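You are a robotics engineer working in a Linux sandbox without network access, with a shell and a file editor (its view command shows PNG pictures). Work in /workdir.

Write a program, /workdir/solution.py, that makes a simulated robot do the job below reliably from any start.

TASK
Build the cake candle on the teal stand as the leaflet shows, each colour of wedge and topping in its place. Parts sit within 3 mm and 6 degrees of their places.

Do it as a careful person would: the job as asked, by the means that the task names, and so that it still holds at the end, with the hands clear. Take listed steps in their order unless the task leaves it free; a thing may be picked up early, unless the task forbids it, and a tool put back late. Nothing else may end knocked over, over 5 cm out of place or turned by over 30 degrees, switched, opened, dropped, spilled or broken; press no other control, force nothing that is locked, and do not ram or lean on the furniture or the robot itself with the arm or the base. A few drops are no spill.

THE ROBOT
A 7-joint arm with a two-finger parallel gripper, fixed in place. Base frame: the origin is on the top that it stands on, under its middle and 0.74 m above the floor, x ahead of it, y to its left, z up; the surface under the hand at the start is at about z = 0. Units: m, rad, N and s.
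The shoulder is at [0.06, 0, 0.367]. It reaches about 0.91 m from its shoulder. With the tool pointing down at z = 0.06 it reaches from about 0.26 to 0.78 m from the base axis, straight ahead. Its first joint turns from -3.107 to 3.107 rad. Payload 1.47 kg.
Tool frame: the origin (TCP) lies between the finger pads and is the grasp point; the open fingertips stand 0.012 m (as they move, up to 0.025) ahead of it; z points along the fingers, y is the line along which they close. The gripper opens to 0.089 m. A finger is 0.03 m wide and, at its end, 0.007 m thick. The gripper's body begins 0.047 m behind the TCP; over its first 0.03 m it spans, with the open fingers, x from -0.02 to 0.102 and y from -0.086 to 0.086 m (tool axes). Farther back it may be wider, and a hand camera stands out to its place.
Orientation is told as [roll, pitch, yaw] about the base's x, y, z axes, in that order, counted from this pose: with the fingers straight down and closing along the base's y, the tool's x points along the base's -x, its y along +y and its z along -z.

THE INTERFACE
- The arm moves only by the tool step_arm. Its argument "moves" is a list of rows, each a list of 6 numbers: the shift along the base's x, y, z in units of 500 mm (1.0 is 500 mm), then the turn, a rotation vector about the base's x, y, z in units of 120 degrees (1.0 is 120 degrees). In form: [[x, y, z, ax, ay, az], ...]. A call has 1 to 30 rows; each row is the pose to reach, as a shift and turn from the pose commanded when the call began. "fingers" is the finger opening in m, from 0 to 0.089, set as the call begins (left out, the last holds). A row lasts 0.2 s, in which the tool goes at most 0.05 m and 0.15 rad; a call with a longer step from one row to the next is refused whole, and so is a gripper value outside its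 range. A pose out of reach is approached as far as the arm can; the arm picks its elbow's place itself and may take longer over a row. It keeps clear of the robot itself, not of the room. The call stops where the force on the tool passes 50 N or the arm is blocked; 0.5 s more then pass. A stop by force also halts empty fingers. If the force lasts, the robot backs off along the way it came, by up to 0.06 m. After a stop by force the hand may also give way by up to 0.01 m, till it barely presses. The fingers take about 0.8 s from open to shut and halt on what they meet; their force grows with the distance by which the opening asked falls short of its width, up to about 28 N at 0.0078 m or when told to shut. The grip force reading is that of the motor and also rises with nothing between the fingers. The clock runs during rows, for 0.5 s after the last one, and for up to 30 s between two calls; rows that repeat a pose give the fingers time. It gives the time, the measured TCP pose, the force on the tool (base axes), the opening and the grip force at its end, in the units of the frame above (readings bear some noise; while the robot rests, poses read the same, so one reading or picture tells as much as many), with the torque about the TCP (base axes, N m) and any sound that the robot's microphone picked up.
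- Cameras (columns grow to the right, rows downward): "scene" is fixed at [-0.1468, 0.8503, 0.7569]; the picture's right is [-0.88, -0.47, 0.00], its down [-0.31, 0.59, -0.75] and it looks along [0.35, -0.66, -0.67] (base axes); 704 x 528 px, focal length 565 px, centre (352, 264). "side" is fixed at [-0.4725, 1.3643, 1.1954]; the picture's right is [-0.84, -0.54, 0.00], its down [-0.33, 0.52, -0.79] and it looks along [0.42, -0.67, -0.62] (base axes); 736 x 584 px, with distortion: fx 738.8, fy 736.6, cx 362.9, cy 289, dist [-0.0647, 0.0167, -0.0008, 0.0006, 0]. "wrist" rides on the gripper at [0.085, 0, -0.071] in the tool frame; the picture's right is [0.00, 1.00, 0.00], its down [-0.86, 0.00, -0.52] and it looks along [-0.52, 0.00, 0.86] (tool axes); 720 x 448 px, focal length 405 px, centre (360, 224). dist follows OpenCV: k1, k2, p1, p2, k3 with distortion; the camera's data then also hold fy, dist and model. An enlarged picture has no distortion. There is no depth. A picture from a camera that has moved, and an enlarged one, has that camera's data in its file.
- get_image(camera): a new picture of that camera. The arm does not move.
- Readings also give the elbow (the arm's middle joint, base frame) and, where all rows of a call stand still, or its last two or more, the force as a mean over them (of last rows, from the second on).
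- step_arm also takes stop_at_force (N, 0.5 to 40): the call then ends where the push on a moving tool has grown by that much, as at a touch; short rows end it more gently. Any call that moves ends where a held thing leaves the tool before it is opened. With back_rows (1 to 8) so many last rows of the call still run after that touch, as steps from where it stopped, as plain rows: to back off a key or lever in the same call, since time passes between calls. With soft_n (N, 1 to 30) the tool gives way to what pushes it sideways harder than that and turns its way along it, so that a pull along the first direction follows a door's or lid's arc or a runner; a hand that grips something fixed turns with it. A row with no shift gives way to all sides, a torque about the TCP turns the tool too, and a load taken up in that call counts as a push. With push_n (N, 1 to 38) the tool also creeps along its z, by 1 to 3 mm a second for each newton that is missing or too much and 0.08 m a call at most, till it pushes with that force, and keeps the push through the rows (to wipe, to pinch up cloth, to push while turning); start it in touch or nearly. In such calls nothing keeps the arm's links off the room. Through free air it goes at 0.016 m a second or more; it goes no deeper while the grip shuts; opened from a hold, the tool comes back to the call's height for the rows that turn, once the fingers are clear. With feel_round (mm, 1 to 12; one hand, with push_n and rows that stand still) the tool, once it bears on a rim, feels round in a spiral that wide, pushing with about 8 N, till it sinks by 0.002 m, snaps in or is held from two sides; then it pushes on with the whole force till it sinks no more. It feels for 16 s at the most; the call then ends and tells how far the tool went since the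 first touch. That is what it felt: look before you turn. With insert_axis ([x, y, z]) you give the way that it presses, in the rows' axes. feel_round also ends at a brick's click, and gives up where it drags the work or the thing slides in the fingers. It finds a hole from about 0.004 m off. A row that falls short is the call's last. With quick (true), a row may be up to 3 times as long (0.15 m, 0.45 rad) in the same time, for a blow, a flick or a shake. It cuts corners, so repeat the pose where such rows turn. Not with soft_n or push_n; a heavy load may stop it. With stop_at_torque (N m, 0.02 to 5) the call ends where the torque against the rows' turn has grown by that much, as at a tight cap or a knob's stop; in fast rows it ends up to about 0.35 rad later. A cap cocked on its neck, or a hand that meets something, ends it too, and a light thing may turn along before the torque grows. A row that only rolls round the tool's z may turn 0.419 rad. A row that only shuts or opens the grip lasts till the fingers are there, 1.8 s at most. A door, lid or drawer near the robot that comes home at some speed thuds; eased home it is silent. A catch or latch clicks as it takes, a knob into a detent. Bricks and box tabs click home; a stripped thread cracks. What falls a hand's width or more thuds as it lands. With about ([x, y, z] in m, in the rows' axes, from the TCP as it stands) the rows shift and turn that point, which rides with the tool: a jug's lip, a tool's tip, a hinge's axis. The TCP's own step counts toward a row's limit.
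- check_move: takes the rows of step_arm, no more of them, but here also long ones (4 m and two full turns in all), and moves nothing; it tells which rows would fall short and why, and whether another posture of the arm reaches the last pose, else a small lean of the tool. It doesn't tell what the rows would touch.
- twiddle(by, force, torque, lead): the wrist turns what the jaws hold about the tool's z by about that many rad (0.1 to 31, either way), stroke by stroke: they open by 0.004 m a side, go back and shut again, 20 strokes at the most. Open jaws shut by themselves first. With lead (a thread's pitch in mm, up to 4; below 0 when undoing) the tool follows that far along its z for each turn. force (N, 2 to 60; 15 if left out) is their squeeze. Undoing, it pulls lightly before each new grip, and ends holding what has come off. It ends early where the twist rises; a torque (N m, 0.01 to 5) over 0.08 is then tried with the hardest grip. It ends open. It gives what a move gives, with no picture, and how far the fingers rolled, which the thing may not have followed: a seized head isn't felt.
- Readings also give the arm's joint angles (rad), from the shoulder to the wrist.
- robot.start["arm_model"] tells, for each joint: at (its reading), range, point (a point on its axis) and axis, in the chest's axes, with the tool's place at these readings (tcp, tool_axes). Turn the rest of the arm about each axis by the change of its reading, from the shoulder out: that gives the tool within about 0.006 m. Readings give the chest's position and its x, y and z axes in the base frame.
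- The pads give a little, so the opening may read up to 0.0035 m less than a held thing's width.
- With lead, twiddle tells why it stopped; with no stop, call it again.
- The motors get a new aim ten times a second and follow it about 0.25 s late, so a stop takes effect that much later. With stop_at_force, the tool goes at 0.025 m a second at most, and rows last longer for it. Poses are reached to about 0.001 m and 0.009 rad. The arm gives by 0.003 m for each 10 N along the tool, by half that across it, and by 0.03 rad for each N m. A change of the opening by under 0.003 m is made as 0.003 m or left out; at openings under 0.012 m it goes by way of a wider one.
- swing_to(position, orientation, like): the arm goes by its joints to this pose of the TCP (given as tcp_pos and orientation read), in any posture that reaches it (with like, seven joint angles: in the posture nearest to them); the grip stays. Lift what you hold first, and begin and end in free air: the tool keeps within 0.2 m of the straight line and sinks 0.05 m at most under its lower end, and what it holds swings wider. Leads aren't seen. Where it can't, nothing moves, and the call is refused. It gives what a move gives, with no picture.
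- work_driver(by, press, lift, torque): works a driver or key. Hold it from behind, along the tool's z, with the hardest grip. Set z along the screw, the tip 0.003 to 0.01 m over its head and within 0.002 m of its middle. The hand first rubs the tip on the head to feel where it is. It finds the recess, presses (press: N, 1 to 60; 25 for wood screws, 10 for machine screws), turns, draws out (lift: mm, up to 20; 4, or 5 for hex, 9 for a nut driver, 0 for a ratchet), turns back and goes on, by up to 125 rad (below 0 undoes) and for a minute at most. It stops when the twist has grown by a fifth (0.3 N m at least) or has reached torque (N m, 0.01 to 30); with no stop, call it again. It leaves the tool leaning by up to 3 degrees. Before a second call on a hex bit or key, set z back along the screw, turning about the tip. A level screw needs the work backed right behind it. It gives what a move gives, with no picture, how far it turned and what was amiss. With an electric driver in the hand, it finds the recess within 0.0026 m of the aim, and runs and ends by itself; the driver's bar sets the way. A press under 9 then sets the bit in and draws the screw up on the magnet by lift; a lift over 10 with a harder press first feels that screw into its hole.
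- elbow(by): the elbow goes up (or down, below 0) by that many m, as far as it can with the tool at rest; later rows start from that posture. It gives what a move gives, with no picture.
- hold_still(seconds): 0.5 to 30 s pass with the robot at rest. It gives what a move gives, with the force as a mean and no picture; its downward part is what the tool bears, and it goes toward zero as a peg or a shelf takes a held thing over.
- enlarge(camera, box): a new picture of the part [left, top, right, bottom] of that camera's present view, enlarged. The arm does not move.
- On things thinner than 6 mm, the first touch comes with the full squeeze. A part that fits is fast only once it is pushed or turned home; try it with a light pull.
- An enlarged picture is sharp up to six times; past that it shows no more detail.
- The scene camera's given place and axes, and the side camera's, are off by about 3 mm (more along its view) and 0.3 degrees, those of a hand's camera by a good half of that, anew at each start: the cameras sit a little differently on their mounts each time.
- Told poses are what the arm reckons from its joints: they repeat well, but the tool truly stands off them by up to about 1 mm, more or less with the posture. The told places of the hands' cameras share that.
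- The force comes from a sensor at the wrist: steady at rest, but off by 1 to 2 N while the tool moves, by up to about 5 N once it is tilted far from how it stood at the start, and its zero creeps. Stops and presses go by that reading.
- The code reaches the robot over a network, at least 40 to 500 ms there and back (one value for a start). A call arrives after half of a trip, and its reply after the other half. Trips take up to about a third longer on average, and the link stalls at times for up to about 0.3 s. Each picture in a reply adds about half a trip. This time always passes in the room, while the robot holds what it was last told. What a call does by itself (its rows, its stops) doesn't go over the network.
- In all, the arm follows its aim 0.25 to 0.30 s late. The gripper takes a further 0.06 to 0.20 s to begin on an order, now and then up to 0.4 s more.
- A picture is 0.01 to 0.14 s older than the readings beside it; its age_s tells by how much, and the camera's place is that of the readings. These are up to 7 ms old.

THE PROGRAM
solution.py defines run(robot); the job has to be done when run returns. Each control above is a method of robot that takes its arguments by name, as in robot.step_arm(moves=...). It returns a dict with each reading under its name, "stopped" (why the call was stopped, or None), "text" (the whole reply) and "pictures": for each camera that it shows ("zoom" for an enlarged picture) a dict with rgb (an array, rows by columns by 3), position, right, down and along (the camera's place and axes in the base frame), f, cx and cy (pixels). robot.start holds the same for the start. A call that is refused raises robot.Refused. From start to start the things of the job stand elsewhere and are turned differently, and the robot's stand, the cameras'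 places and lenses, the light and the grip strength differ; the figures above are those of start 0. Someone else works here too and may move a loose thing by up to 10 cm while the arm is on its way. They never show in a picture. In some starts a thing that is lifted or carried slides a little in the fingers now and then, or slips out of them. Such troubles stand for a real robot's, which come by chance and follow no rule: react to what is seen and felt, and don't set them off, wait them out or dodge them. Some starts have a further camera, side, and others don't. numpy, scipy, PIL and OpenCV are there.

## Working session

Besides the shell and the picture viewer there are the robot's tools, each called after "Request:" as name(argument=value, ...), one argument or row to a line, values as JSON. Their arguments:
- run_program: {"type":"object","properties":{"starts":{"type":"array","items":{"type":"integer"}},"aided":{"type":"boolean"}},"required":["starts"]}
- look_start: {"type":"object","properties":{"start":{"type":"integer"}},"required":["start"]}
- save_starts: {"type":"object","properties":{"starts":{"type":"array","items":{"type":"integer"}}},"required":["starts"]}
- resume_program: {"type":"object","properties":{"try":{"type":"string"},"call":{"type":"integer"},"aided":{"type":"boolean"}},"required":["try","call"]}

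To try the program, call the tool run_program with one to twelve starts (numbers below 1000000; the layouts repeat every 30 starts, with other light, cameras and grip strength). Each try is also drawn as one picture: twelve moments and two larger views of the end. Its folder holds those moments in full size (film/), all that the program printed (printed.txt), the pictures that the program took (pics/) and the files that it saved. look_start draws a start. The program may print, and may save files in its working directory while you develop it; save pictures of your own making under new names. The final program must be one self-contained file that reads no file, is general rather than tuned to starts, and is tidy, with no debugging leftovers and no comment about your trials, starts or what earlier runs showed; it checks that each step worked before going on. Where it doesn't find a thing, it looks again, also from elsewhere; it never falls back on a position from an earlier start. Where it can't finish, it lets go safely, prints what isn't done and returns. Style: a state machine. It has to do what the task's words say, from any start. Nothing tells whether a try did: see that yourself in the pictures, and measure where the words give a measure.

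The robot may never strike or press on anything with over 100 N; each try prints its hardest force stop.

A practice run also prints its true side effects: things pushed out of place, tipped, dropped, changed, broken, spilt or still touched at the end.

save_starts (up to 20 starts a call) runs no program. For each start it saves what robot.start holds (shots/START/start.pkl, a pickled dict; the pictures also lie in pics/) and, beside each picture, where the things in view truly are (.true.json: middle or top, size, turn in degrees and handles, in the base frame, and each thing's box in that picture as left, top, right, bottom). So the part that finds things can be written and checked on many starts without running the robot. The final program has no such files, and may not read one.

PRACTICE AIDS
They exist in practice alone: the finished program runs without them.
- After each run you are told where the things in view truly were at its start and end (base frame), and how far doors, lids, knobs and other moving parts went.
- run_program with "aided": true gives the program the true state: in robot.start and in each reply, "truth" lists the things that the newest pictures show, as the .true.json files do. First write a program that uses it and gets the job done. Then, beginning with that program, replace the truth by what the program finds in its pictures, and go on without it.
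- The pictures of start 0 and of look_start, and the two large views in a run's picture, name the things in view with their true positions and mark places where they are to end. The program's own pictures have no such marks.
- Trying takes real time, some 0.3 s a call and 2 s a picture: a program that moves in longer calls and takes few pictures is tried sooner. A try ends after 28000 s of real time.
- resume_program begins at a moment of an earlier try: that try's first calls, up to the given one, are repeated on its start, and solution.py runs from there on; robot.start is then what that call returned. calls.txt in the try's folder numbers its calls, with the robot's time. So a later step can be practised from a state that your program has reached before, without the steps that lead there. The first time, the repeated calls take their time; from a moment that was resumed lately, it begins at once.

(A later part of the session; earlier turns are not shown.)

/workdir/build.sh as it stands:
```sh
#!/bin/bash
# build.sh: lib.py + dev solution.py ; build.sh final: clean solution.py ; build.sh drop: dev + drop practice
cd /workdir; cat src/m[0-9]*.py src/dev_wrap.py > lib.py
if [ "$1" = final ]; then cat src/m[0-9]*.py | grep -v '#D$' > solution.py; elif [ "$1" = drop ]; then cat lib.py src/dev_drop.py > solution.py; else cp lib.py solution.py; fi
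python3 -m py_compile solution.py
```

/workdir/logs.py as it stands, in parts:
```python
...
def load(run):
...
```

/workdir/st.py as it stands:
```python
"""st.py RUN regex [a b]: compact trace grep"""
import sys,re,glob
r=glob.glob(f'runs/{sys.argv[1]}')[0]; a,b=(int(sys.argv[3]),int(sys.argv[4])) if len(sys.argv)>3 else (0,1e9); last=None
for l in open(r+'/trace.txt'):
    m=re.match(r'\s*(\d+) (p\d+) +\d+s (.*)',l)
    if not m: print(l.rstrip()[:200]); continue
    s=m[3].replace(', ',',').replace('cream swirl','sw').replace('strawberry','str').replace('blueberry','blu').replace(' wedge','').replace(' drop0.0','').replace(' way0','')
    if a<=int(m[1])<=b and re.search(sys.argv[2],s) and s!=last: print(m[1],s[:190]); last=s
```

Request:
run_program(
  starts=[408,391,395,400,403,412,416,419],
  aided=true,
)

```text
start 408: the program ran to its end; ended at 1176 s after 586 calls; force stops 0; side effects: none; picture: runs/026_start408/film.png
truly, at the start (base frame, m): pink wax cake wedge middle [0.439, -0.333, 0.024], turned -61.0 degrees; wax strawberry middle [0.656, -0.397, 0.018], turned -9.0 degrees; brown wax cake wedge middle [0.354, -0.09, 0.024], turned -76.0 degrees; wax cream swirl middle [0.43, 0.064, 0.017], turned -12.0 degrees; yellow wax cake wedge middle [0.323, -0.337, 0.024], turned 36.0 degrees; wax blueberry middle [0.57, -0.177, 0.009], turned -51.0 degrees; pink wax cake wedge middle [0.697, -0.3, 0.024], turned -144.0 degrees; wax strawberry middle [0.616, -0.344, 0.018], turned -143.0 degrees; brown wax cake wedge middle [0.257, 0.048, 0.024], turned 116.0 degrees; wax cream swirl middle [0.526, -0.319, 0.017], turned -138.0 degrees; yellow wax cake wedge middle [0.87, -0.22, 0.024], turned 88.0 degrees; wax blueberry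 middle [0.566, -0.27, 0.013], turned -3.0 degrees; cream centre candle middle [0.332, 0.149, 0.045], turned -139.0 degrees; purple wax flower middle [0.375, -0.243, 0.007], turned -163.0 degrees; green dinner candle middle [0.236, 0.16, 0.067], turned -45.0 degrees; red dinner candle middle [0.196, 0.199, 0.047], turned -45.0 degrees
truly, at the end (base frame, m): pink wax cake wedge middle [0.521, -0.143, 0.054], turned 45.0 degrees; wax strawberry middle [0.452, -0.213, 0.079], turned -82.0 degrees; brown wax cake wedge middle [0.476, -0.132, 0.054], turned 105.0 degrees; wax cream swirl middle [0.475, -0.127, 0.078], turned 2.0 degrees; yellow wax cake wedge middle [0.534, -0.188, 0.054], turned -15.0 degrees; wax blueberry middle [0.539, -0.189, 0.074], turned -35.0 degrees; pink wax cake wedge middle [0.456, -0.208, 0.054], turned -135.0 degrees; wax strawberry middle [0.525, -0.139, 0.079], turned -8.0 degrees; brown wax cake wedge middle [0.5, -0.221, 0.054], turned -75.0 degrees; wax cream swirl middle [0.502, -0.227, 0.078], turned -168.0 degrees; yellow wax cake wedge middle [0.444, -0.165, 0.054], turned 165.0 degrees; wax blueberry middle [0.439, -0.163, 0.074], turned 87.0 degrees; cream centre candle middle [0.488, -0.177, 0.075], turned 82.0 degrees; purple wax flower middle [0.49, -0.176, 0.105], turned 135.0 degrees; teal cake stand middle [0.488, -0.177, 0.018], turned -45.0 degrees; leaflet middle [0.718, 0.025, 0.133], turned -48.0 degrees
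The yellow wedge slipped out of the fingers.
The yellow wedge slipped out of the fingers.
The candle slipped out of the fingers.
The cake is built.

start 391: the program ran to its end; ended at 856 s after 440 calls; force stops 0; side effects: none; picture: runs/026_start391/film.png
truly, at the start (base frame, m): pink wax cake wedge middle [0.302, 0.598, 0.024], turned -178.0 degrees; wax strawberry middle [0.446, 0.445, 0.018], turned -89.0 degrees; brown wax cake wedge middle [0.336, 0.173, 0.024], turned -170.0 degrees; wax cream swirl middle [0.055, 0.289, 0.017], turned 147.0 degrees; yellow wax cake wedge middle [0.406, 0.569, 0.024], turned -47.0 degrees; wax blueberry middle [0.465, 0.203, 0.013], turned -155.0 degrees; pink wax cake wedge middle [0.191, 0.108, 0.024], turned -172.0 degrees; wax strawberry middle [0.355, 0.271, 0.012], turned -89.0 degrees; brown wax cake wedge middle [0.078, 0.535, 0.024], turned 151.0 degrees; wax cream swirl middle [0.466, 0.153, 0.011], turned -70.0 degrees; yellow wax cake wedge middle [0.104, 0.371, 0.024], turned -51.0 degrees; wax blueberry middle [0.464, 0.071, 0.013], turned 147.0 degrees; cream centre candle middle [0.196, 0.799, 0.045], turned -2.0 degrees; purple wax flower middle [0.242, 0.267, 0.007], turned 20.0 degrees; teal cake stand middle [0.27, 0.43, 0.018], turned -90.0 degrees
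truly, at the end (base frame, m): pink wax cake wedge middle [0.224, 0.429, 0.054], turned -180.0 degrees; wax strawberry middle [0.323, 0.43, 0.079], turned -45.0 degrees; brown wax cake wedge middle [0.247, 0.39, 0.054], turned -120.0 degrees; wax cream swirl middle [0.297, 0.476, 0.078], turned -174.0 degrees; yellow wax cake wedge middle [0.293, 0.39, 0.054], turned -60.0 degrees; wax blueberry middle [0.296, 0.385, 0.074], turned 100.0 degrees; pink wax cake wedge middle [0.317, 0.43, 0.054], turned 0.0 degrees; wax strawberry middle [0.218, 0.429, 0.079], turned 43.0 degrees; brown wax cake wedge middle [0.294, 0.471, 0.054], turned 60.0 degrees; wax cream swirl middle [0.245, 0.385, 0.078], turned -104.0 degrees; yellow wax cake wedge middle [0.247, 0.47, 0.054], turned 120.0 degrees; wax blueberry middle [0.244, 0.475, 0.074], turned 27.0 degrees; cream centre candle middle [0.271, 0.43, 0.075], turned -83.0 degrees; purple wax flower middle [0.27, 0.43, 0.105], turned 150.0 degrees; teal cake stand middle [0.27, 0.43, 0.018], turned -90.0 degrees; topping rack middle [0.41, 0.23, 0.009], turned -90.0 degrees
The brown wedge slipped out of the fingers.
The brown wedge slipped out of the fingers.
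The candle slipped out of the fingers.
The cake is built.

start 395: the program ran to its end; ended at 1011 s after 525 calls; force stops 0; side effects: none; picture: runs/026_start395/film.png
truly, at the start (base frame, m): pink wax cake wedge middle [0.454, 0.355, 0.024], turned 50.0 degrees; wax strawberry middle [0.322, -0.267, 0.012], turned 59.0 degrees; brown wax cake wedge middle [0.186, 0.072, 0.024], turned -63.0 degrees; wax cream swirl middle [0.48, -0.107, 0.011], turned -72.0 degrees; yellow wax cake wedge middle [0.745, 0.17, 0.024], turned 43.0 degrees; wax blueberry middle [0.218, -0.209, 0.013], turned 124.0 degrees; pink wax cake wedge middle [0.192, -0.143, 0.024], turned 58.0 degrees; wax strawberry middle [0.393, -0.267, 0.018], turned 114.0 degrees; brown wax cake wedge middle [0.574, 0.188, 0.024], turned -121.0 degrees; wax cream swirl middle [0.299, -0.119, 0.017], turned 131.0 degrees; yellow wax cake wedge middle [0.34, -0.064, 0.024], turned -128.0 degrees; wax blueberry middle [0.521, 0.01, 0.013], turned -99.0 degrees; cream centre candle middle [0.594, 0.32, 0.045], turned -173.0 degrees; purple wax flower middle [0.606, 0.073, 0.007], turned 33.0 degrees; teal cake stand middle [0.424, 0.113, 0.018], turned -135.0 degrees; green dinner candle middle [0.761, 0.365, 0.067], turned -135.0 degrees
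truly, at the end (base frame, m): pink wax cake wedge middle [0.392, 0.146, 0.054], turned 135.0 degrees; wax strawberry middle [0.388, 0.15, 0.079], turned 18.0 degrees; brown wax cake wedge middle [0.379, 0.102, 0.054], turned -165.0 degrees; wax cream swirl middle [0.374, 0.101, 0.078], turned -118.0 degrees; yellow wax cake wedge middle [0.412, 0.068, 0.054], turned -105.0 degrees; wax blueberry middle [0.411, 0.063, 0.074], turned 154.0 degrees; pink wax cake wedge middle [0.457, 0.081, 0.054], turned -45.0 degrees; wax strawberry middle [0.46, 0.077, 0.079], turned -5.0 degrees; brown wax cake wedge middle [0.468, 0.125, 0.054], turned 15.0 degrees; wax cream swirl middle [0.473, 0.126, 0.078], turned 175.0 degrees; yellow wax cake wedge middle [0.436, 0.158, 0.054], turned 75.0 degrees; wax blueberry middle [0.437, 0.163, 0.074], turned -129.0 degrees; cream centre candle middle [0.424, 0.113, 0.075], turned -139.0 degrees; purple wax flower middle [0.423, 0.114, 0.105], turned 105.0 degrees; teal cake stand middle [0.424, 0.113, 0.018], turned -135.0 degrees; leaflet middle [0.639, -0.102, 0.133], turned -135.0 degrees
The brown wedge slipped out of the fingers.
The brown wedge slipped out of the fingers.
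The candle slipped out of the fingers.
The cake is built.

start 400: the program ran to its end; ended at 1064 s after 522 calls; force stops 0; side effects: none; picture: runs/026_start400/film.png
truly, at the start (base frame, m): pink wax cake wedge middle [0.688, 0.369, 0.024], turned 35.0 degrees; wax strawberry middle [0.58, -0.002, 0.018], turned 87.0 degrees; brown wax cake wedge middle [0.347, -0.033, 0.024], turned -137.0 degrees; wax cream swirl middle [0.504, 0.23, 0.017], turned 132.0 degrees; yellow wax cake wedge middle [0.771, 0.093, 0.024], turned 144.0 degrees; wax blueberry middle [0.348, -0.119, 0.013], turned 170.0 degrees; pink wax cake wedge middle [0.327, 0.205, 0.024], turned -56.0 degrees; wax strawberry middle [0.4, -0.343, 0.018], turned 94.0 degrees; brown wax cake wedge middle [0.438, 0.292, 0.024], turned -28.0 degrees; wax cream swirl middle [0.281, -0.212, 0.017], turned 51.0 degrees; yellow wax cake wedge middle [0.243, -0.093, 0.024], turned 24.0 degrees; wax blueberry middle [0.363, -0.103, 0.009], turned 12.0 degrees; cream centre candle middle [0.569, 0.235, 0.045], turned 49.0 degrees; purple wax flower middle [0.234, -0.253, 0.007], turned 76.0 degrees; teal cake stand middle [0.46, 0.078, 0.018], turned -135.0 degrees; leaflet middle [0.61, -0.185, 0.133], turned -136.0 degrees
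truly, at the end (base frame, m): pink wax cake wedge middle [0.493, 0.044, 0.054], turned -45.0 degrees; wax strawberry middle [0.422, 0.114, 0.079], turned 43.0 degrees; brown wax cake wedge middle [0.415, 0.065, 0.054], turned -165.0 degrees; wax cream swirl middle [0.41, 0.064, 0.078], turned 177.0 degrees; yellow wax cake wedge middle [0.471, 0.122, 0.054], turned 75.0 degrees; wax blueberry middle [0.472, 0.127, 0.074], turned 78.0 degrees; pink wax cake wedge middle [0.426, 0.11, 0.054], turned 135.0 degrees; wax strawberry middle [0.497, 0.04, 0.079], turned -7.0 degrees; brown wax cake wedge middle [0.504, 0.089, 0.054], turned 15.0 degrees; wax cream swirl middle [0.51, 0.091, 0.078], turned 158.0 degrees; yellow wax cake wedge middle [0.448, 0.032, 0.054], turned -105.0 degrees; wax blueberry middle [0.446, 0.026, 0.074], turned 93.0 degrees; cream centre candle middle [0.459, 0.077, 0.075], turned 70.0 degrees; purple wax flower middle [0.459, 0.078, 0.105], turned -14.0 degrees; teal cake stand middle [0.46, 0.078, 0.018], turned -135.0 degrees; leaflet middle [0.61, -0.185, 0.133], turned -136.0 degrees
The brown wedge slipped out of the fingers.
The brown wedge slipped out of the fingers.
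The yellow wedge slipped out of the fingers.
The candle slipped out of the fingers.
The cake is built.

start 403: the program ran to its end; ended at 1013 s after 421 calls; force stops 0; side effects: none; picture: runs/026_start403/film.png
truly, at the start (base frame, m): pink wax cake wedge middle [-0.001, 0.579, 0.024], turned 6.0 degrees; wax strawberry middle [0.335, 0.009, 0.018], turned 137.0 degrees; brown wax cake wedge middle [0.166, 0.333, 0.024], turned 142.0 degrees; wax cream swirl middle [0.06, 0.515, 0.017], turned -106.0 degrees; yellow wax cake wedge middle [0.364, 0.528, 0.024], turned 66.0 degrees; wax blueberry middle [0.499, 0.162, 0.013], turned 24.0 degrees; pink wax cake wedge middle [0.041, 0.433, 0.024], turned -172.0 degrees; wax strawberry middle [0.186, 0.207, 0.018], turned 44.0 degrees; brown wax cake wedge middle [0.281, 0.73, 0.024], turned -174.0 degrees; wax cream swirl middle [0.241, 0.24, 0.017], turned 91.0 degrees; yellow wax cake wedge middle [0.269, 0.348, 0.024], turned 5.0 degrees; wax blueberry middle [0.1, 0.449, 0.013], turned 16.0 degrees; cream centre candle middle [0.232, 0.649, 0.045], turned -159.0 degrees; purple wax flower middle [0.285, 0.12, 0.007], turned -148.0 degrees; topping rack middle [0.36, 0.28, 0.009], turned -90.0 degrees; leaflet middle [0.524, 0.48, 0.133], turned -90.0 degrees
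truly, at the end (base frame, m): pink wax cake wedge middle [0.267, 0.48, 0.054], turned 0.0 degrees; wax strawberry middle [0.273, 0.481, 0.079], turned 49.0 degrees; brown wax cake wedge middle [0.243, 0.52, 0.054], turned 60.0 degrees; wax cream swirl middle [0.246, 0.524, 0.078], turned -18.0 degrees; yellow wax cake wedge middle [0.244, 0.44, 0.054], turned -60.0 degrees; wax blueberry middle [0.247, 0.435, 0.074], turned 8.0 degrees; pink wax cake wedge middle [0.173, 0.48, 0.054], turned -180.0 degrees; wax strawberry middle [0.168, 0.48, 0.079], turned -44.0 degrees; brown wax cake wedge middle [0.197, 0.441, 0.054], turned -120.0 degrees; wax cream swirl middle [0.194, 0.435, 0.078], turned -176.0 degrees; yellow wax cake wedge middle [0.197, 0.52, 0.054], turned 120.0 degrees; wax blueberry middle [0.194, 0.525, 0.074], turned -59.0 degrees; cream centre candle middle [0.22, 0.48, 0.075], turned 163.0 degrees; purple wax flower middle [0.222, 0.479, 0.105], turned 151.0 degrees; teal cake stand middle [0.22, 0.48, 0.018], turned -90.0 degrees; topping rack middle [0.36, 0.28, 0.009], turned -90.0 degrees
The brown wedge slipped out of the fingers.
The pink wedge slipped out of the fingers.
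The candle slipped out of the fingers.
The cake is built.

start 412: the program ran to its end; ended at 1064 s after 466 calls; force stops 0; side effects: none; picture: runs/026_start412/film.png
truly, at the start (base frame, m): pink wax cake wedge middle [0.4, 0.701, 0.024], turned -35.0 degrees; wax strawberry middle [0.272, 0.282, 0.018], turned 76.0 degrees; brown wax cake wedge middle [0.11, 0.52, 0.024], turned 170.0 degrees; wax cream swirl middle [0.403, 0.515, 0.017], turned 57.0 degrees; yellow wax cake wedge middle [0.247, 0.7, 0.024], turned 25.0 degrees; wax blueberry middle [0.477, 0.097, 0.013], turned -105.0 degrees; pink wax cake wedge middle [0.56, 0.166, 0.024], turned 0.0 degrees; wax strawberry middle [0.302, 0.547, 0.018], turned 107.0 degrees; brown wax cake wedge middle [0.206, 0.568, 0.024], turned -115.0 degrees; wax cream swirl middle [0.344, 0.194, 0.017], turned 48.0 degrees; yellow wax cake wedge middle [0.297, 0.034, 0.024], turned 61.0 degrees; wax blueberry middle [0.229, 0.245, 0.013], turned -107.0 degrees; cream centre candle middle [0.137, 0.672, 0.045], turned -179.0 degrees; purple wax flower middle [0.142, 0.361, 0.007], turned 144.0 degrees; topping rack middle [0.41, 0.23, 0.009], turned -90.0 degrees; leaflet middle [0.563, 0.454, 0.133], turned -87.0 degrees
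truly, at the end (base frame, m): pink wax cake wedge middle [0.224, 0.429, 0.054], turned -180.0 degrees; wax strawberry middle [0.323, 0.43, 0.079], turned 76.0 degrees; brown wax cake wedge middle [0.247, 0.39, 0.054], turned -120.0 degrees; wax cream swirl middle [0.245, 0.386, 0.078], turned 71.0 degrees; yellow wax cake wedge middle [0.293, 0.389, 0.054], turned -60.0 degrees; wax blueberry middle [0.296, 0.385, 0.074], turned -135.0 degrees; pink wax cake wedge middle [0.317, 0.429, 0.054], turned 0.0 degrees; wax strawberry middle [0.219, 0.429, 0.079], turned -1.0 degrees; brown wax cake wedge middle [0.293, 0.471, 0.054], turned 60.0 degrees; wax cream swirl middle [0.295, 0.475, 0.078], turned 61.0 degrees; yellow wax cake wedge middle [0.248, 0.471, 0.054], turned 120.0 degrees; wax blueberry middle [0.245, 0.476, 0.074], turned 43.0 degrees; cream centre candle middle [0.27, 0.429, 0.075], turned 17.0 degrees; purple wax flower middle [0.271, 0.43, 0.105], turned -150.0 degrees; teal cake stand middle [0.27, 0.43, 0.018], turned -90.0 degrees; topping rack middle [0.409, 0.23, 0.009], turned -90.0 degrees
The brown wedge slipped out of the fingers.
The pink wedge slipped out of the fingers.
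The candle slipped out of the fingers.
The cake is built.

start 416: the program ran to its end; ended at 897 s after 424 calls; force stops 0; side effects: none; picture: runs/026_start416/film.png
truly, at the start (base frame, m): pink wax cake wedge middle [0.316, 0.736, 0.024], turned -54.0 degrees; wax strawberry middle [0.503, 0.2, 0.018], turned 82.0 degrees; brown wax cake wedge middle [0.111, 0.578, 0.024], turned -57.0 degrees; wax cream swirl middle [0.354, 0.369, 0.017], turned 94.0 degrees; yellow wax cake wedge middle [0.208, 0.691, 0.024], turned -19.0 degrees; wax blueberry middle [0.129, 0.413, 0.013], turned 152.0 degrees; pink wax cake wedge middle [0.257, 0.31, 0.024], turned 20.0 degrees; wax strawberry middle [0.421, 0.523, 0.018], turned -3.0 degrees; brown wax cake wedge middle [0.338, 0.628, 0.024], turned 23.0 degrees; wax cream swirl middle [0.507, 0.107, 0.017], turned -121.0 degrees; yellow wax cake wedge middle [0.094, 0.332, 0.024], turned -69.0 degrees; wax blueberry middle [0.348, 0.299, 0.013], turned 53.0 degrees; cream centre candle middle [0.113, 0.721, 0.045], turned -74.0 degrees; purple wax flower middle [0.231, 0.088, 0.007], turned 171.0 degrees; topping rack middle [0.41, 0.28, 0.009], turned -90.0 degrees; leaflet middle [0.576, 0.482, 0.133], turned -89.0 degrees
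truly, at the end (base frame, m): pink wax cake wedge middle [0.317, 0.481, 0.054], turned 1.0 degrees; wax strawberry middle [0.218, 0.479, 0.079], turned 72.0 degrees; brown wax cake wedge middle [0.293, 0.52, 0.054], turned 60.0 degrees; wax cream swirl middle [0.296, 0.525, 0.078], turned 62.0 degrees; yellow wax cake wedge middle [0.293, 0.441, 0.054], turned -60.0 degrees; wax blueberry middle [0.244, 0.525, 0.074], turned -162.0 degrees; pink wax cake wedge middle [0.223, 0.48, 0.054], turned -179.0 degrees; wax strawberry middle [0.323, 0.48, 0.079], turned 146.0 degrees; brown wax cake wedge middle [0.247, 0.439, 0.054], turned -120.0 degrees; wax cream swirl middle [0.245, 0.434, 0.078], turned 1.0 degrees; yellow wax cake wedge middle [0.247, 0.52, 0.054], turned 120.0 degrees; wax blueberry middle [0.296, 0.435, 0.074], turned 132.0 degrees; cream centre candle middle [0.27, 0.48, 0.075], turned -101.0 degrees; purple wax flower middle [0.271, 0.48, 0.105], turned 150.0 degrees; teal cake stand middle [0.27, 0.48, 0.018], turned -90.0 degrees; topping rack middle [0.41, 0.28, 0.009], turned -90.0 degrees
The brown wedge slipped out of the fingers.
The brown wedge slipped out of the fingers.
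The yellow wedge slipped out of the fingers.
The brown wedge slipped out of the fingers.
The brown wedge slipped out of the fingers.
The candle slipped out of the fingers.
The cake is built.

start 419: the program ran to its end; ended at 1022 s after 480 calls; force stops 0; side effects: none; picture: runs/026_start419/film.png
truly, at the start (base frame, m): pink wax cake wedge middle [0.657, 0.471, 0.024], turned 46.0 degrees; wax strawberry middle [0.545, 0.042, 0.018], turned 107.0 degrees; brown wax cake wedge middle [0.393, -0.005, 0.024], turned 153.0 degrees; wax cream swirl middle [0.624, 0.278, 0.017], turned 143.0 degrees; yellow wax cake wedge middle [0.593, 0.391, 0.024], turned 68.0 degrees; wax blueberry middle [0.3, -0.034, 0.013], turned 39.0 degrees; pink wax cake wedge middle [0.206, 0.001, 0.024], turned 177.0 degrees; wax strawberry middle [0.235, 0.134, 0.018], turned -39.0 degrees; brown wax cake wedge middle [0.6, 0.084, 0.024], turned -108.0 degrees; wax cream swirl middle [0.393, -0.194, 0.017], turned -21.0 degrees; yellow wax cake wedge middle [0.246, -0.117, 0.024], turned 80.0 degrees; wax blueberry middle [0.436, -0.243, 0.013], turned 83.0 degrees; cream centre candle middle [0.646, 0.187, 0.045], turned -40.0 degrees; purple wax flower middle [0.338, 0.065, 0.007], turned -124.0 degrees; teal cake stand middle [0.46, 0.149, 0.018], turned -135.0 degrees
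truly, at the end (base frame, m): pink wax cake wedge middle [0.493, 0.116, 0.054], turned -45.0 degrees; wax strawberry middle [0.497, 0.111, 0.079], turned 106.0 degrees; brown wax cake wedge middle [0.416, 0.137, 0.054], turned -165.0 degrees; wax cream swirl middle [0.41, 0.136, 0.078], turned 8.0 degrees; yellow wax cake wedge middle [0.448, 0.104, 0.054], turned -105.0 degrees; wax blueberry middle [0.473, 0.199, 0.074], turned -5.0 degrees; pink wax cake wedge middle [0.427, 0.182, 0.054], turned 135.0 degrees; wax strawberry middle [0.423, 0.186, 0.079], turned -145.0 degrees; brown wax cake wedge middle [0.505, 0.161, 0.054], turned 15.0 degrees; wax cream swirl middle [0.51, 0.162, 0.078], turned -96.0 degrees; yellow wax cake wedge middle [0.471, 0.193, 0.054], turned 75.0 degrees; wax blueberry middle [0.446, 0.099, 0.074], turned -172.0 degrees; cream centre candle middle [0.46, 0.148, 0.075], turned -3.0 degrees; purple wax flower middle [0.46, 0.148, 0.105], turned -75.0 degrees; teal cake stand middle [0.46, 0.149, 0.018], turned -135.0 degrees; topping rack middle [0.417, -0.092, 0.009], turned -135.0 degrees
The brown wedge slipped out of the fingers.
The yellow wedge slipped out of the fingers.
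The candle slipped out of the fingers.
The cake is built.
```

```bash
cd /workdir && python3 score.py 026; for s in 400 416; do echo == $s; python3 st.py 026_start$s 'SLIP|DROP|STOPPED|TOUCHED|found|gone|stirred|divert|REFUSED' 15 10000 | cut -c1-150; done
```

```text
026_start391 L1 OK (worst 1.4mm 0deg) | align1 inspe15 searc3 appro20 grip20 carry21 relea17 stop0 ref0  855s 167s
026_start395 L5 OK (worst 1.5mm 0deg) | align1 inspe18 searc3 appro23 grip23 carry24 relea20 stop0 ref3  1010s 193s
026_start400 L10 OK (worst 1.9mm 1deg) | align1 inspe19 searc4 appro23 grip23 carry25 relea19 stop1 ref0  1063s 184s
026_start403 L13 OK (worst 2.2mm 1deg) | align1 inspe14 searc4 appro20 grip19 carry19 relea16 stop0 ref1  1010s 155s
026_start408 L18 OK (worst 2.2mm 0deg) | align1 inspe22 searc6 appro28 grip26 carry25 relea22 stop0 ref3  1175s 265s
026_start412 L22 OK (worst 1.5mm 0deg) | align1 inspe16 searc3 appro22 grip21 carry21 relea18 stop0 ref3  1061s 173s
026_start416 L26 OK (worst 1.4mm 1deg) | align1 inspe15 searc6 appro20 grip20 carry20 relea14 stop3 ref0  896s 186s
026_start419 L29 OK (worst 1.3mm 0deg) | align1 inspe17 searc3 appro21 grip21 carry24 relea18 stop0 ref0  1020s 182s
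== 400
26 found <pink [327,206,24] t0 y-56 ERR [-0.0,1.0,-0.5] t0 dy-0.2>
26 found <pink [687,369,24] t0 y36 ERR [-1.1,0.3,-0.5] t0 dy0.9>
26 found <brown [438,293,24] t0 y-28 ERR [-0.0,0.7,-0.5] t0 dy0.1>
26 found <brown [347,-32,24] t0 y-136 ERR [-0.4,1.1,-0.5] t0 dy0.5>
26 found <yellow [242,-92,23] t0 y24 ERR [-1.0,0.6,-0.5] t0 dy0.2>
26 found <yellow [770,93,24] t0 y145 ERR [-0.7,0.0,-0.5] t0 dy1.0>
26 found <candle [569,236,45] t0 y0 ERR [-0.4,0.6,0.0] t0>
26 found <str [580,-1,18] t0 y0 ERR [-0.4,1.1,-0.5] t0>
26 found <str [399,-343,18] t0 y-0 ERR [-1.1,-0.1,-0.5] t0>
26 found <blu [363,-103,10] t82 y-54 ERR [-0.3,0.1,0.6] t82>
26 found <blu [348,-118,14] t0 y0 ERR [-0.4,0.7,0.7] t0>
26 found <sw [504,230,16] t0 y-0 ERR [-0.5,0.4,-0.5] t0>
26 found <sw [279,-211,16] t0 y-1 ERR [-1.6,0.8,-0.5] t0>
26 found <flower [234,-253,6] t0 y16 ERR [-0.5,0.4,-0.5] t0 dy0.4>
56 DROP 0.24 58.83
58 SLIP <brown [438,292,24] t0 y-28 ERR [-0.4,-0.5,-0.5] t0 dy0.2>
62 found <brown [402,197,24] t0 y-44 ERR [-1.1,0.3,-0.5] t0 dy0.4>
166 DROP 0.18 23.55
168 SLIP <brown [402,196,24] t0 y-44 ERR [-0.8,-0.8,0.0] t0 dy0.3>
171 found <brown [408,179,24] t0 y-47 ERR [-0.2,-0.6,-0.5] t0 dy0.0>
206 STOPPED step_arm stopped in row 4: the held thing left the tool; the commanded pose is now the measured one
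206 SLIP <yellow [769,92,24] t0 y145 ERR [-1.6,-1.0,-0.5] t0 dy0.6>
209 found <yellow [774,93,24] t0 y131 ERR [-0.9,-0.1,-0.5] t0 dy0.1>
239 DROP candle 0.25 48.18
241 SLIP <candle [568,235,45] t0 y0 ERR [-1.1,0.5,0.0] t0>
244 found <candle [531,169,45] t0 y-91 ERR [-1.2,1.0,-0.0] t0>
== 416
20 found <pink [256,309,23] t0 y21 ERR [-1.2,-1.1,-0.5] t0 dy0.7>
20 found <pink [316,736,24] t0 y-55 ERR [-0.3,0.0,-0.5] t0 dy-0.5>
20 found <brown [110,578,24] t0 y-57 ERR [-1.1,-0.2,-0.5] t0 dy0.0>
20 found <brown [338,628,23] t0 y24 ERR [-0.4,0.2,-0.5] t0 dy0.8>
20 found <yellow [93,331,24] t0 y-70 ERR [-1.3,-0.9,-0.5] t0 dy-0.5>
20 found <yellow [208,691,23] t0 y-19 ERR [0.3,-0.5,-0.5] t0 dy0.3>
20 found <candle [113,721,45] t0 y-0 ERR [-0.2,-0.4,0.0] t0>
20 found <str [503,199,18] t0 y-1 ERR [-0.4,-0.7,-0.5] t0>
20 found <str [420,523,18] t0 y-0 ERR [-1.3,-0.3,-0.5] t0>
20 found <blu [348,299,14] t0 y0 ERR [-0.1,-0.2,0.7] t0>
20 found <blu [128,412,14] t0 y-0 ERR [-0.8,-1.3,0.7] t0>
20 found <sw [507,106,16] t0 y-1 ERR [-0.1,-1.1,-0.5] t0>
20 found <sw [354,369,16] t0 y1 ERR [0.0,0.1,-0.5] t0>
20 found <flower [230,87,7] t0 y51 ERR [-1.5,-1.2,-0.5] t0 dy-0.4>
49 STOPPED step_arm stopped in row 4: the held thing left the tool; the commanded pose is now the measured one
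49 SLIP <brown [111,578,24] t0 y-57 ERR [0.3,-0.3,-0.5] t0 dy0.2>
52 found <brown [105,576,24] t0 y-63 ERR [-1.6,-0.6,-0.5] t0 dy-0.1>
62 DROP 0.75 50.42
64 SLIP <brown [338,627,23] t0 y24 ERR [0.3,-1.0,-0.5] t0 dy0.6>
67 found <brown [301,480,63] t3 y32 ERR [2.2,-0.3,4.0] t0 dy0.3>
102 DROP 0.28 37.85
104 SLIP <yellow [94,331,24] t0 y-69 ERR [0.2,-0.9,-0.5] t0 dy-0.4>
107 found <yellow [140,335,23] t0 y-70 ERR [0.1,0.2,-0.5] t0 dy0.1>
157 STOPPED step_arm stopped in row 4: the held thing left the tool; the commanded pose is now the measured one
157 SLIP <brown [107,576,24] t0 y-63 ERR [-0.5,-1.3,-0.5] t0 dy-0.2>
160 found <brown [100,588,24] t0 y-65 ERR [-0.9,0.1,-0.5] t0 dy0.5>
171 STOPPED step_arm stopped in row 4: the held thing left the tool; the commanded pose is now the measured one
171 SLIP <brown [101,588,24] t0 y-65 ERR [-0.2,-0.1,-0.5] t0 dy0.5>
174 found <brown [99,593,24] t0 y-65 ERR [-0.4,0.1,-0.5] t0 dy0.3>
231 DROP candle 0.70 64.13
233 SLIP <candle [113,720,45] t0 y-0 ERR [0.3,-1.0,0.0] t0>
237 found <candle [242,580,48] t3 y-0 ERR [1.5,1.3,3.3] t0>
```

```bash
cd /workdir && python3 st.py 026_start416 'plan|grip|held|SLIP' 35 200 | cut -c1-190; python3 - <<'E'
import pickle,numpy as np
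L=pickle.load(open('/workdir/runs/026_start416/log.pkl','rb'))
for k in (47,48,49,156,157,170,171,183,184,185):
    n,kw,r=L[k]; print(k,n,{a:(np.round(b,3).tolist() if a!='moves' else len(b)) for a,b in kw.items()},isinstance(r,dict) and [np.round(r.get(x,0),4).tolist() for x in ('tcp_pos','opening','grasp_force','wrist_force')])
E
```

```text
41 plan <brown [110,578,24] t0 y-57 ERR [-1.1,-0.2,-0.5] t0 dy0.0> 2 <cost0.7 w48 op64 place0 goal [248,440,30] t0> None
48 grip 47.60 48.00 [-0.41,-0.69,-0.26]
49 STOPPED step_arm stopped in row 4: the held thing left the tool; the commanded pose is now the measured one
49 SLIP <brown [111,578,24] t0 y-57 ERR [0.3,-0.3,-0.5] t0 dy0.2>
52 plan <brown [338,628,23] t0 y24 ERR [-0.4,0.2,-0.5] t0 dy0.8> 2 <cost0.7 w48 op64 place0 goal [248,440,30] t0> None
59 grip 47.60 48.00 [0.4,-0.06,0.54]
64 SLIP <brown [338,627,23] t0 y24 ERR [0.3,-1.0,-0.5] t0 dy0.6>
76 plan <brown [299,480,59] t0 y32 ERR [-0.0,-0.3,0.4] t0 dy0.3> 2 <cost0.6 w48 op64 place0 goal [247,440,30] t0> None
83 grip 47.60 48.00 [0.17,-0.28,0.09]
86 held 0.54 <brown [247,439,112] t0 y-119 ERR [-1.0,-0.1,0.1] t0 dy0.6> [-0.28,0.85,0.87] 0.42
93 plan <yellow [93,331,24] t0 y-70 ERR [-1.3,-0.9,-0.5] t0 dy-0.5> 4 <cost1.0 w48 op64 place0 goal [293,440,30] t0> None
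100 grip 47.60 48.00 [-0.07,-0.41,0.34]
104 SLIP <yellow [94,331,24] t0 y-69 ERR [0.2,-0.9,-0.5] t0 dy-0.4>
107 plan <yellow [208,691,23] t0 y-19 ERR [0.3,-0.5,-0.5] t0 dy0.3> 4 <cost1.2 w48 op64 place0 goal [293,440,30] t0> None
116 grip 47.60 48.00 [-0.26,-0.11,0.54]
120 held 0.53 <yellow [293,439,113] t3 y-60 ERR [-0.0,-1.1,0.4] t3 dy0.3> [-2.34,0.95,0.46] 3.13
127 plan <pink [316,736,24] t0 y-55 ERR [-0.3,0.0,-0.5] t0 dy-0.5> 6 <cost3.8 w48 op64 place20 goal [317,480,30] t0> None
135 grip 47.60 48.00 [0.07,-0.24,-0.35]
139 held 0.76 <pink [318,479,112] t0 y-1 ERR [0.7,0.1,0.9] t0 dy-0.6> [-0.68,0.47,1.26] 0.73
149 plan <brown [107,577,24] t0 y-63 ERR [-0.0,-0.3,-0.5] t0 dy-0.1> 8 <cost0.9 w48 op64 place0 goal [293,520,30] t0> None
156 grip 47.60 48.00 [-0.23,-0.32,0.74]
157 STOPPED step_arm stopped in row 4: the held thing left the tool; the commanded pose is now the measured one
157 SLIP <brown [107,576,24] t0 y-63 ERR [-0.5,-1.3,-0.5] t0 dy-0.2>
163 plan <brown [101,588,24] t0 y-65 ERR [0.4,0.1,-0.5] t0 dy0.5> 8 <cost0.9 w48 op64 place0 goal [293,520,30] t0> None
170 grip 47.60 48.00 [0.27,-0.05,0.34]
171 STOPPED step_arm stopped in row 4: the held thing left the tool; the commanded pose is now the measured one
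171 SLIP <brown [101,588,24] t0 y-65 ERR [-0.2,-0.1,-0.5] t0 dy0.5>
177 plan <brown [100,593,24] t0 y-65 ERR [0.8,-0.1,-0.5] t0 dy0.2> 8 <cost0.9 w48 op64 place0 goal [293,520,30] t0> None
184 grip 47.60 48.00 [-0.58,0.24,-0.46]
187 held 0.61 <brown [292,520,110] t2 y60 ERR [-0.2,-0.7,0.8] t2 dy0.2> [0.31,0.51,2.68] 1.63
200 plan <yellow [142,334,23] t0 y-70 ERR [1.8,-0.6,-0.5] t0 dy0.2> 10 <cost8.2 w48 op64 place32 goal [247,519,30] t0> None
47 step_arm {'moves': 11, 'stop_at_force': 5.0} [[0.1152, 0.5798, 0.0431], 0.064, 0.0, [0.3, 0.1, -0.3]]
48 step_arm {'moves': 3, 'fingers': 0.0} [[0.1151, 0.5797, 0.043], 0.0476, 27.8, [0.1, 0.3, -0.2]]
49 step_arm {'moves': 4} [[0.1154, 0.5801, 0.1075], 0.0108, 2.4, [0.0, 0.1, -0.3]]
156 step_arm {'moves': 3, 'fingers': 0.0} [[0.1108, 0.5776, 0.044], 0.0476, 27.4, [-0.1, 0.1, -0.4]]
157 step_arm {'moves': 4} [[0.1109, 0.5772, 0.1087], 0.0316, 1.5, [0.0, 0.2, -0.5]]
170 step_arm {'moves': 3, 'fingers': 0.0} [[0.1056, 0.59, 0.0436], 0.0476, 27.3, [0.2, -0.1, -0.4]]
171 step_arm {'moves': 4} [[0.1059, 0.5901, 0.1085], 0.0264, 2.2, [0.1, 0.0, -0.6]]
183 step_arm {'moves': 11, 'stop_at_force': 5.0} [[0.1022, 0.5949, 0.0428], 0.064, 0.0, [0.1, -0.1, -0.3]]
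184 step_arm {'moves': 3, 'fingers': 0.0} [[0.1023, 0.5948, 0.0428], 0.0476, 27.4, [0.0, 0.1, -0.1]]
185 step_arm {'moves': 4} [[0.102, 0.5953, 0.1078], 0.0476, 27.5, [0.1, 0.0, -1.2]]
```

```bash
cd /workdir && cat src/m2_arm.py && ./build.sh final && wc solution.py && (python3 -m pyflakes solution.py 2>/dev/null; grep -n "D(" solution.py | head; awk 'length>100' solution.py | wc -l; grep -n "was = \|before = " solution.py) && cp solution.py tmp/final_b.py && rm -rf tmp/src_final_b && cp -r src tmp/src_final_b
```

```text
# ---------------------------------------------------------------- the arm

TOOL_DOWN = np.diag([-1.0, 1.0, -1.0])
FULLY_OPEN = 0.089
CAMERA = pose((0.085, 0, -0.071), turn(-31.1 * DEG * EY) @ turn(90 * DEG * EZ))


def fingertip(opening):
    """How far the fingertips stand ahead of the TCP."""
    return np.sqrt(0.0547 ** 2 - ((opening - 0.017) / 2) ** 2) - 0.0292


def finger_kind(side):
    """One finger's rubber, plate and backing, from the middle of its tip's inner edge."""
    pieces = []
    for half, end, corner, faces in ((13.9, -1.6, 1.5, (0.1, 2.1)), (15.7, -0.6, 3, (2.1, 7.3)),
                                     (8.5, -9.3, 3.5, (5, 13.7))):
        arc = [(half - corner * (1 - np.cos(a)), end - corner * (1 - np.sin(a)))
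               for a in np.linspace(0, 90 * DEG, 4)] + [(half, -40)]
        pieces.append(np.array([(way * x, side * y, z) for x, z in arc for way in (1, -1)
                                for y in faces]) * MM)
    return Kind("finger", "finger", "black", pieces, pieces)


FINGERS = {side: finger_kind(side) for side in (1, -1)}


def fingers_at(tool, opening):
    return [Thing(kind, tool @ pose((0, side * opening / 2, fingertip(opening))))
            for side, kind in FINGERS.items()]


def links_at(tool, opening):
    """The knuckles and links behind the fingers, as the hand's camera sees them."""
    heel = np.array([0, opening / 2, fingertip(opening)])
    corners = np.vstack([heel + box((-11, 13), (5, 22), (-27, -48)),
                         box((-11, 13), (0, 12), (-40, -65)) + (42 * MM + 0.36 * opening) * EY])
    return [Thing(Kind("link", "finger", "black", [corners * (1, side, 1)], []), tool)
            for side in (1, -1)]


class Kinematics:
    """Forward and inverse kinematics for many postures at once."""

    def __init__(self, start):
        model = start["arm_model"]
        chest = pose(start["chest position"], np.array(start["chest axes"]).T)
        self.at = np.array(model["at"])
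        self.limits = np.array(model["range"])
        self.points = place(chest, model["point"])
        self.axes = unit(np.array(model["axis"]) @ chest[:3, :3].T)
        self.tool = chest @ pose(model["tcp"], np.array(model["tool_axes"]).T)
        self.shoulder = self.points[1]

    def forward(self, joints):
        """Tool poses, and a point and the direction of each joint's axis."""
        count = len(joints)
        link = np.tile(np.eye(4), (count, 1, 1))
        points, axes = np.empty((2, count, 7, 3))
        for j in range(7):
            points[:, j] = place(link, self.points[j])
            axes[:, j] = link[:, :3, :3] @ self.axes[j]
            spin = turn((joints[:, j, None] - self.at[j]) * self.axes[j])
            link[:, :3, :3] = link[:, :3, :3] @ spin
            link[:, :3, 3] = points[:, j] - link[:, :3, :3] @ self.points[j]
        return link @ self.tool, points, axes

    def solve(self, goals, seeds=None):
        """Elbow-up postures for tool poses, and which of them reach their pose."""
        if seeds is None:
            joints = np.tile([0, 0.6, 0, 1.9, 0, 0.7, 0], (len(goals), 1))
            joints[:, 0] = bearing(place(goals, (0, 0, -0.25)) - self.shoulder)
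            rest = np.swapaxes(self.forward(joints)[0][:, :3, :3], 1, 2) @ goals[:, :3, :3]
            joints[:, 6] = np.arctan2(rest[:, 1, 0] - rest[:, 0, 1], rest[:, 0, 0] + rest[:, 1, 1])
        else:
            joints = np.array(seeds)
        low, high = self.limits[:6].T + [[0.1], [-0.1]]
        low[3] = 0.45
        upright = np.array([0, 0, 1, 0, 0.15, 0, 0])
        for pull in [3e-3] * 6 + [3e-4] * 6 + [1e-5] * 4:
            tool, points, axes = self.forward(joints)
            error = np.hstack([goals[:, :3, 3] - tool[:, :3, 3], 0.3 * turn_vector(
                goals[:, :3, :3] @ np.swapaxes(tool[:, :3, :3], 1, 2))])
            slopes = np.concatenate([np.cross(axes, tool[:, None, :3, 3] - points), 0.3 * axes], 2)
            normal = slopes @ np.swapaxes(slopes, 1, 2) + np.diag(pull * (upright + 0.3))
            push = slopes @ error[..., None] - (pull * upright * joints)[..., None]
            step = np.linalg.solve(normal, push)[..., 0]
            joints += step / np.maximum(np.abs(step).max(1, keepdims=True) / 0.5, 1)
            joints[:, :6] = np.clip(joints[:, :6], low, high)
        if seeds is None:
            joints[:, 6] = wrap(joints[:, 6])
        good = (norm(error) < 1.5 * MM) & (np.abs(joints[:, 6]) < self.limits[6, 1] - 0.15)
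        return joints, good & (joints[:, 5] > -1.2) & (joints[:, 5] < 2.4)


class Arm:
    """Moves the robot and keeps its latest readings."""

    def __init__(self, robot):
        self.robot = robot
        self.kinematics = Kinematics(robot.start)
        self._read(robot.start)
        self.aim = self.tool.copy()

    def _read(self, reply):
        rotation = Rotation.from_euler("xyz", reply["orientation"]).as_matrix() @ TOOL_DOWN
        self.tool = pose(reply["tcp_pos"], rotation)
        self.joints = np.array(reply["joint angles"])
        self.opening = reply["opening"]
        self.stopped = reply["stopped"]
        self.bumped = "force" in (self.stopped or "") or "block" in (self.stopped or "")
        self.emptied = "left the tool" in (self.stopped or "")

    def _arrive(self, reply, goal):
        self._read(reply)
        arrived = not self.stopped and norm(self.tool[:3, 3] - goal[:3, 3]) < 4 * MM
        self.aim = goal.copy() if arrived else self.tool.copy()
        return arrived

    def swing(self, goal, joints, splits=3):
        """Go by the joints to a pose, in shorter legs where a long one is refused; tells
        whether the tool got there."""
        angles = Rotation.from_matrix(goal[:3, :3] @ TOOL_DOWN).as_euler("xyz")
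        try:
            reply = self.robot.swing_to(position=goal[:3, 3].tolist(),
                                        orientation=angles.tolist(), like=joints.tolist())
        except self.robot.Refused:
            D("split", splits, self.joints, joints)  #D
            if not splits or np.abs(joints - self.joints).max() < 0.25:
                return self.slide(goal)
            halfway = (self.joints + joints) / 2
            return (self.swing(self.kinematics.forward(halfway[None])[0][0], halfway, splits - 1)
                    and self.swing(goal, joints, splits - 1))
        return self._arrive(reply, goal)

    def follow(self, tools, **options):
        """Go through poses, one a row; tells whether the tool got to the last."""
        rows = [np.r_[(tool - self.aim)[:3, 3] / 0.5,
                      turn_vector(tool[:3, :3] @ self.aim[:3, :3].T) / (120 * DEG)].tolist()
                for tool in tools]
        try:
            return self._arrive(self.robot.step_arm(moves=rows, **options), tools[-1])
        except self.robot.Refused:
            return False

    def slide(self, goal, speed=0.1, rests=0, **options):
        """Go straight to a pose; tells whether the tool got there."""
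        motion = np.r_[(goal - self.aim)[:3, 3], turn_vector(goal[:3, :3] @ self.aim[:3, :3].T)]
        count = int(np.clip(np.ceil(max(norm(motion[:3]) / (0.2 * speed), norm(motion[3:]) / 0.1)),
                            1, 30 - rests))
        return self.follow([twist(self.aim, self.aim[:3, 3], motion * min(k / count, 1))
                            for k in range(1, count + rests + 1)], **options)

    def lower(self, goal, way, touch, beyond=0.0):
        """Come slowly down a way to a pose, or a little beyond, till the tool meets something;
        tells how far short of the pose it ended."""
        back = unit(way)
        halt = shifted(goal, 12 * MM * back)
        if self.slide(halt, 0.02, stop_at_force=touch):
            offset = halt @ np.linalg.inv(self.tool)
            self.slide(offset @ shifted(goal, -beyond * back), 0.006, stop_at_force=touch)
        return (self.tool - goal)[:3, 3] @ back

    def fingers(self, opening):
        return self.slide(self.aim, rests=2, fingers=float(np.clip(opening, 0, FULLY_OPEN)))
  2620  15281 125948 solution.py
0
```

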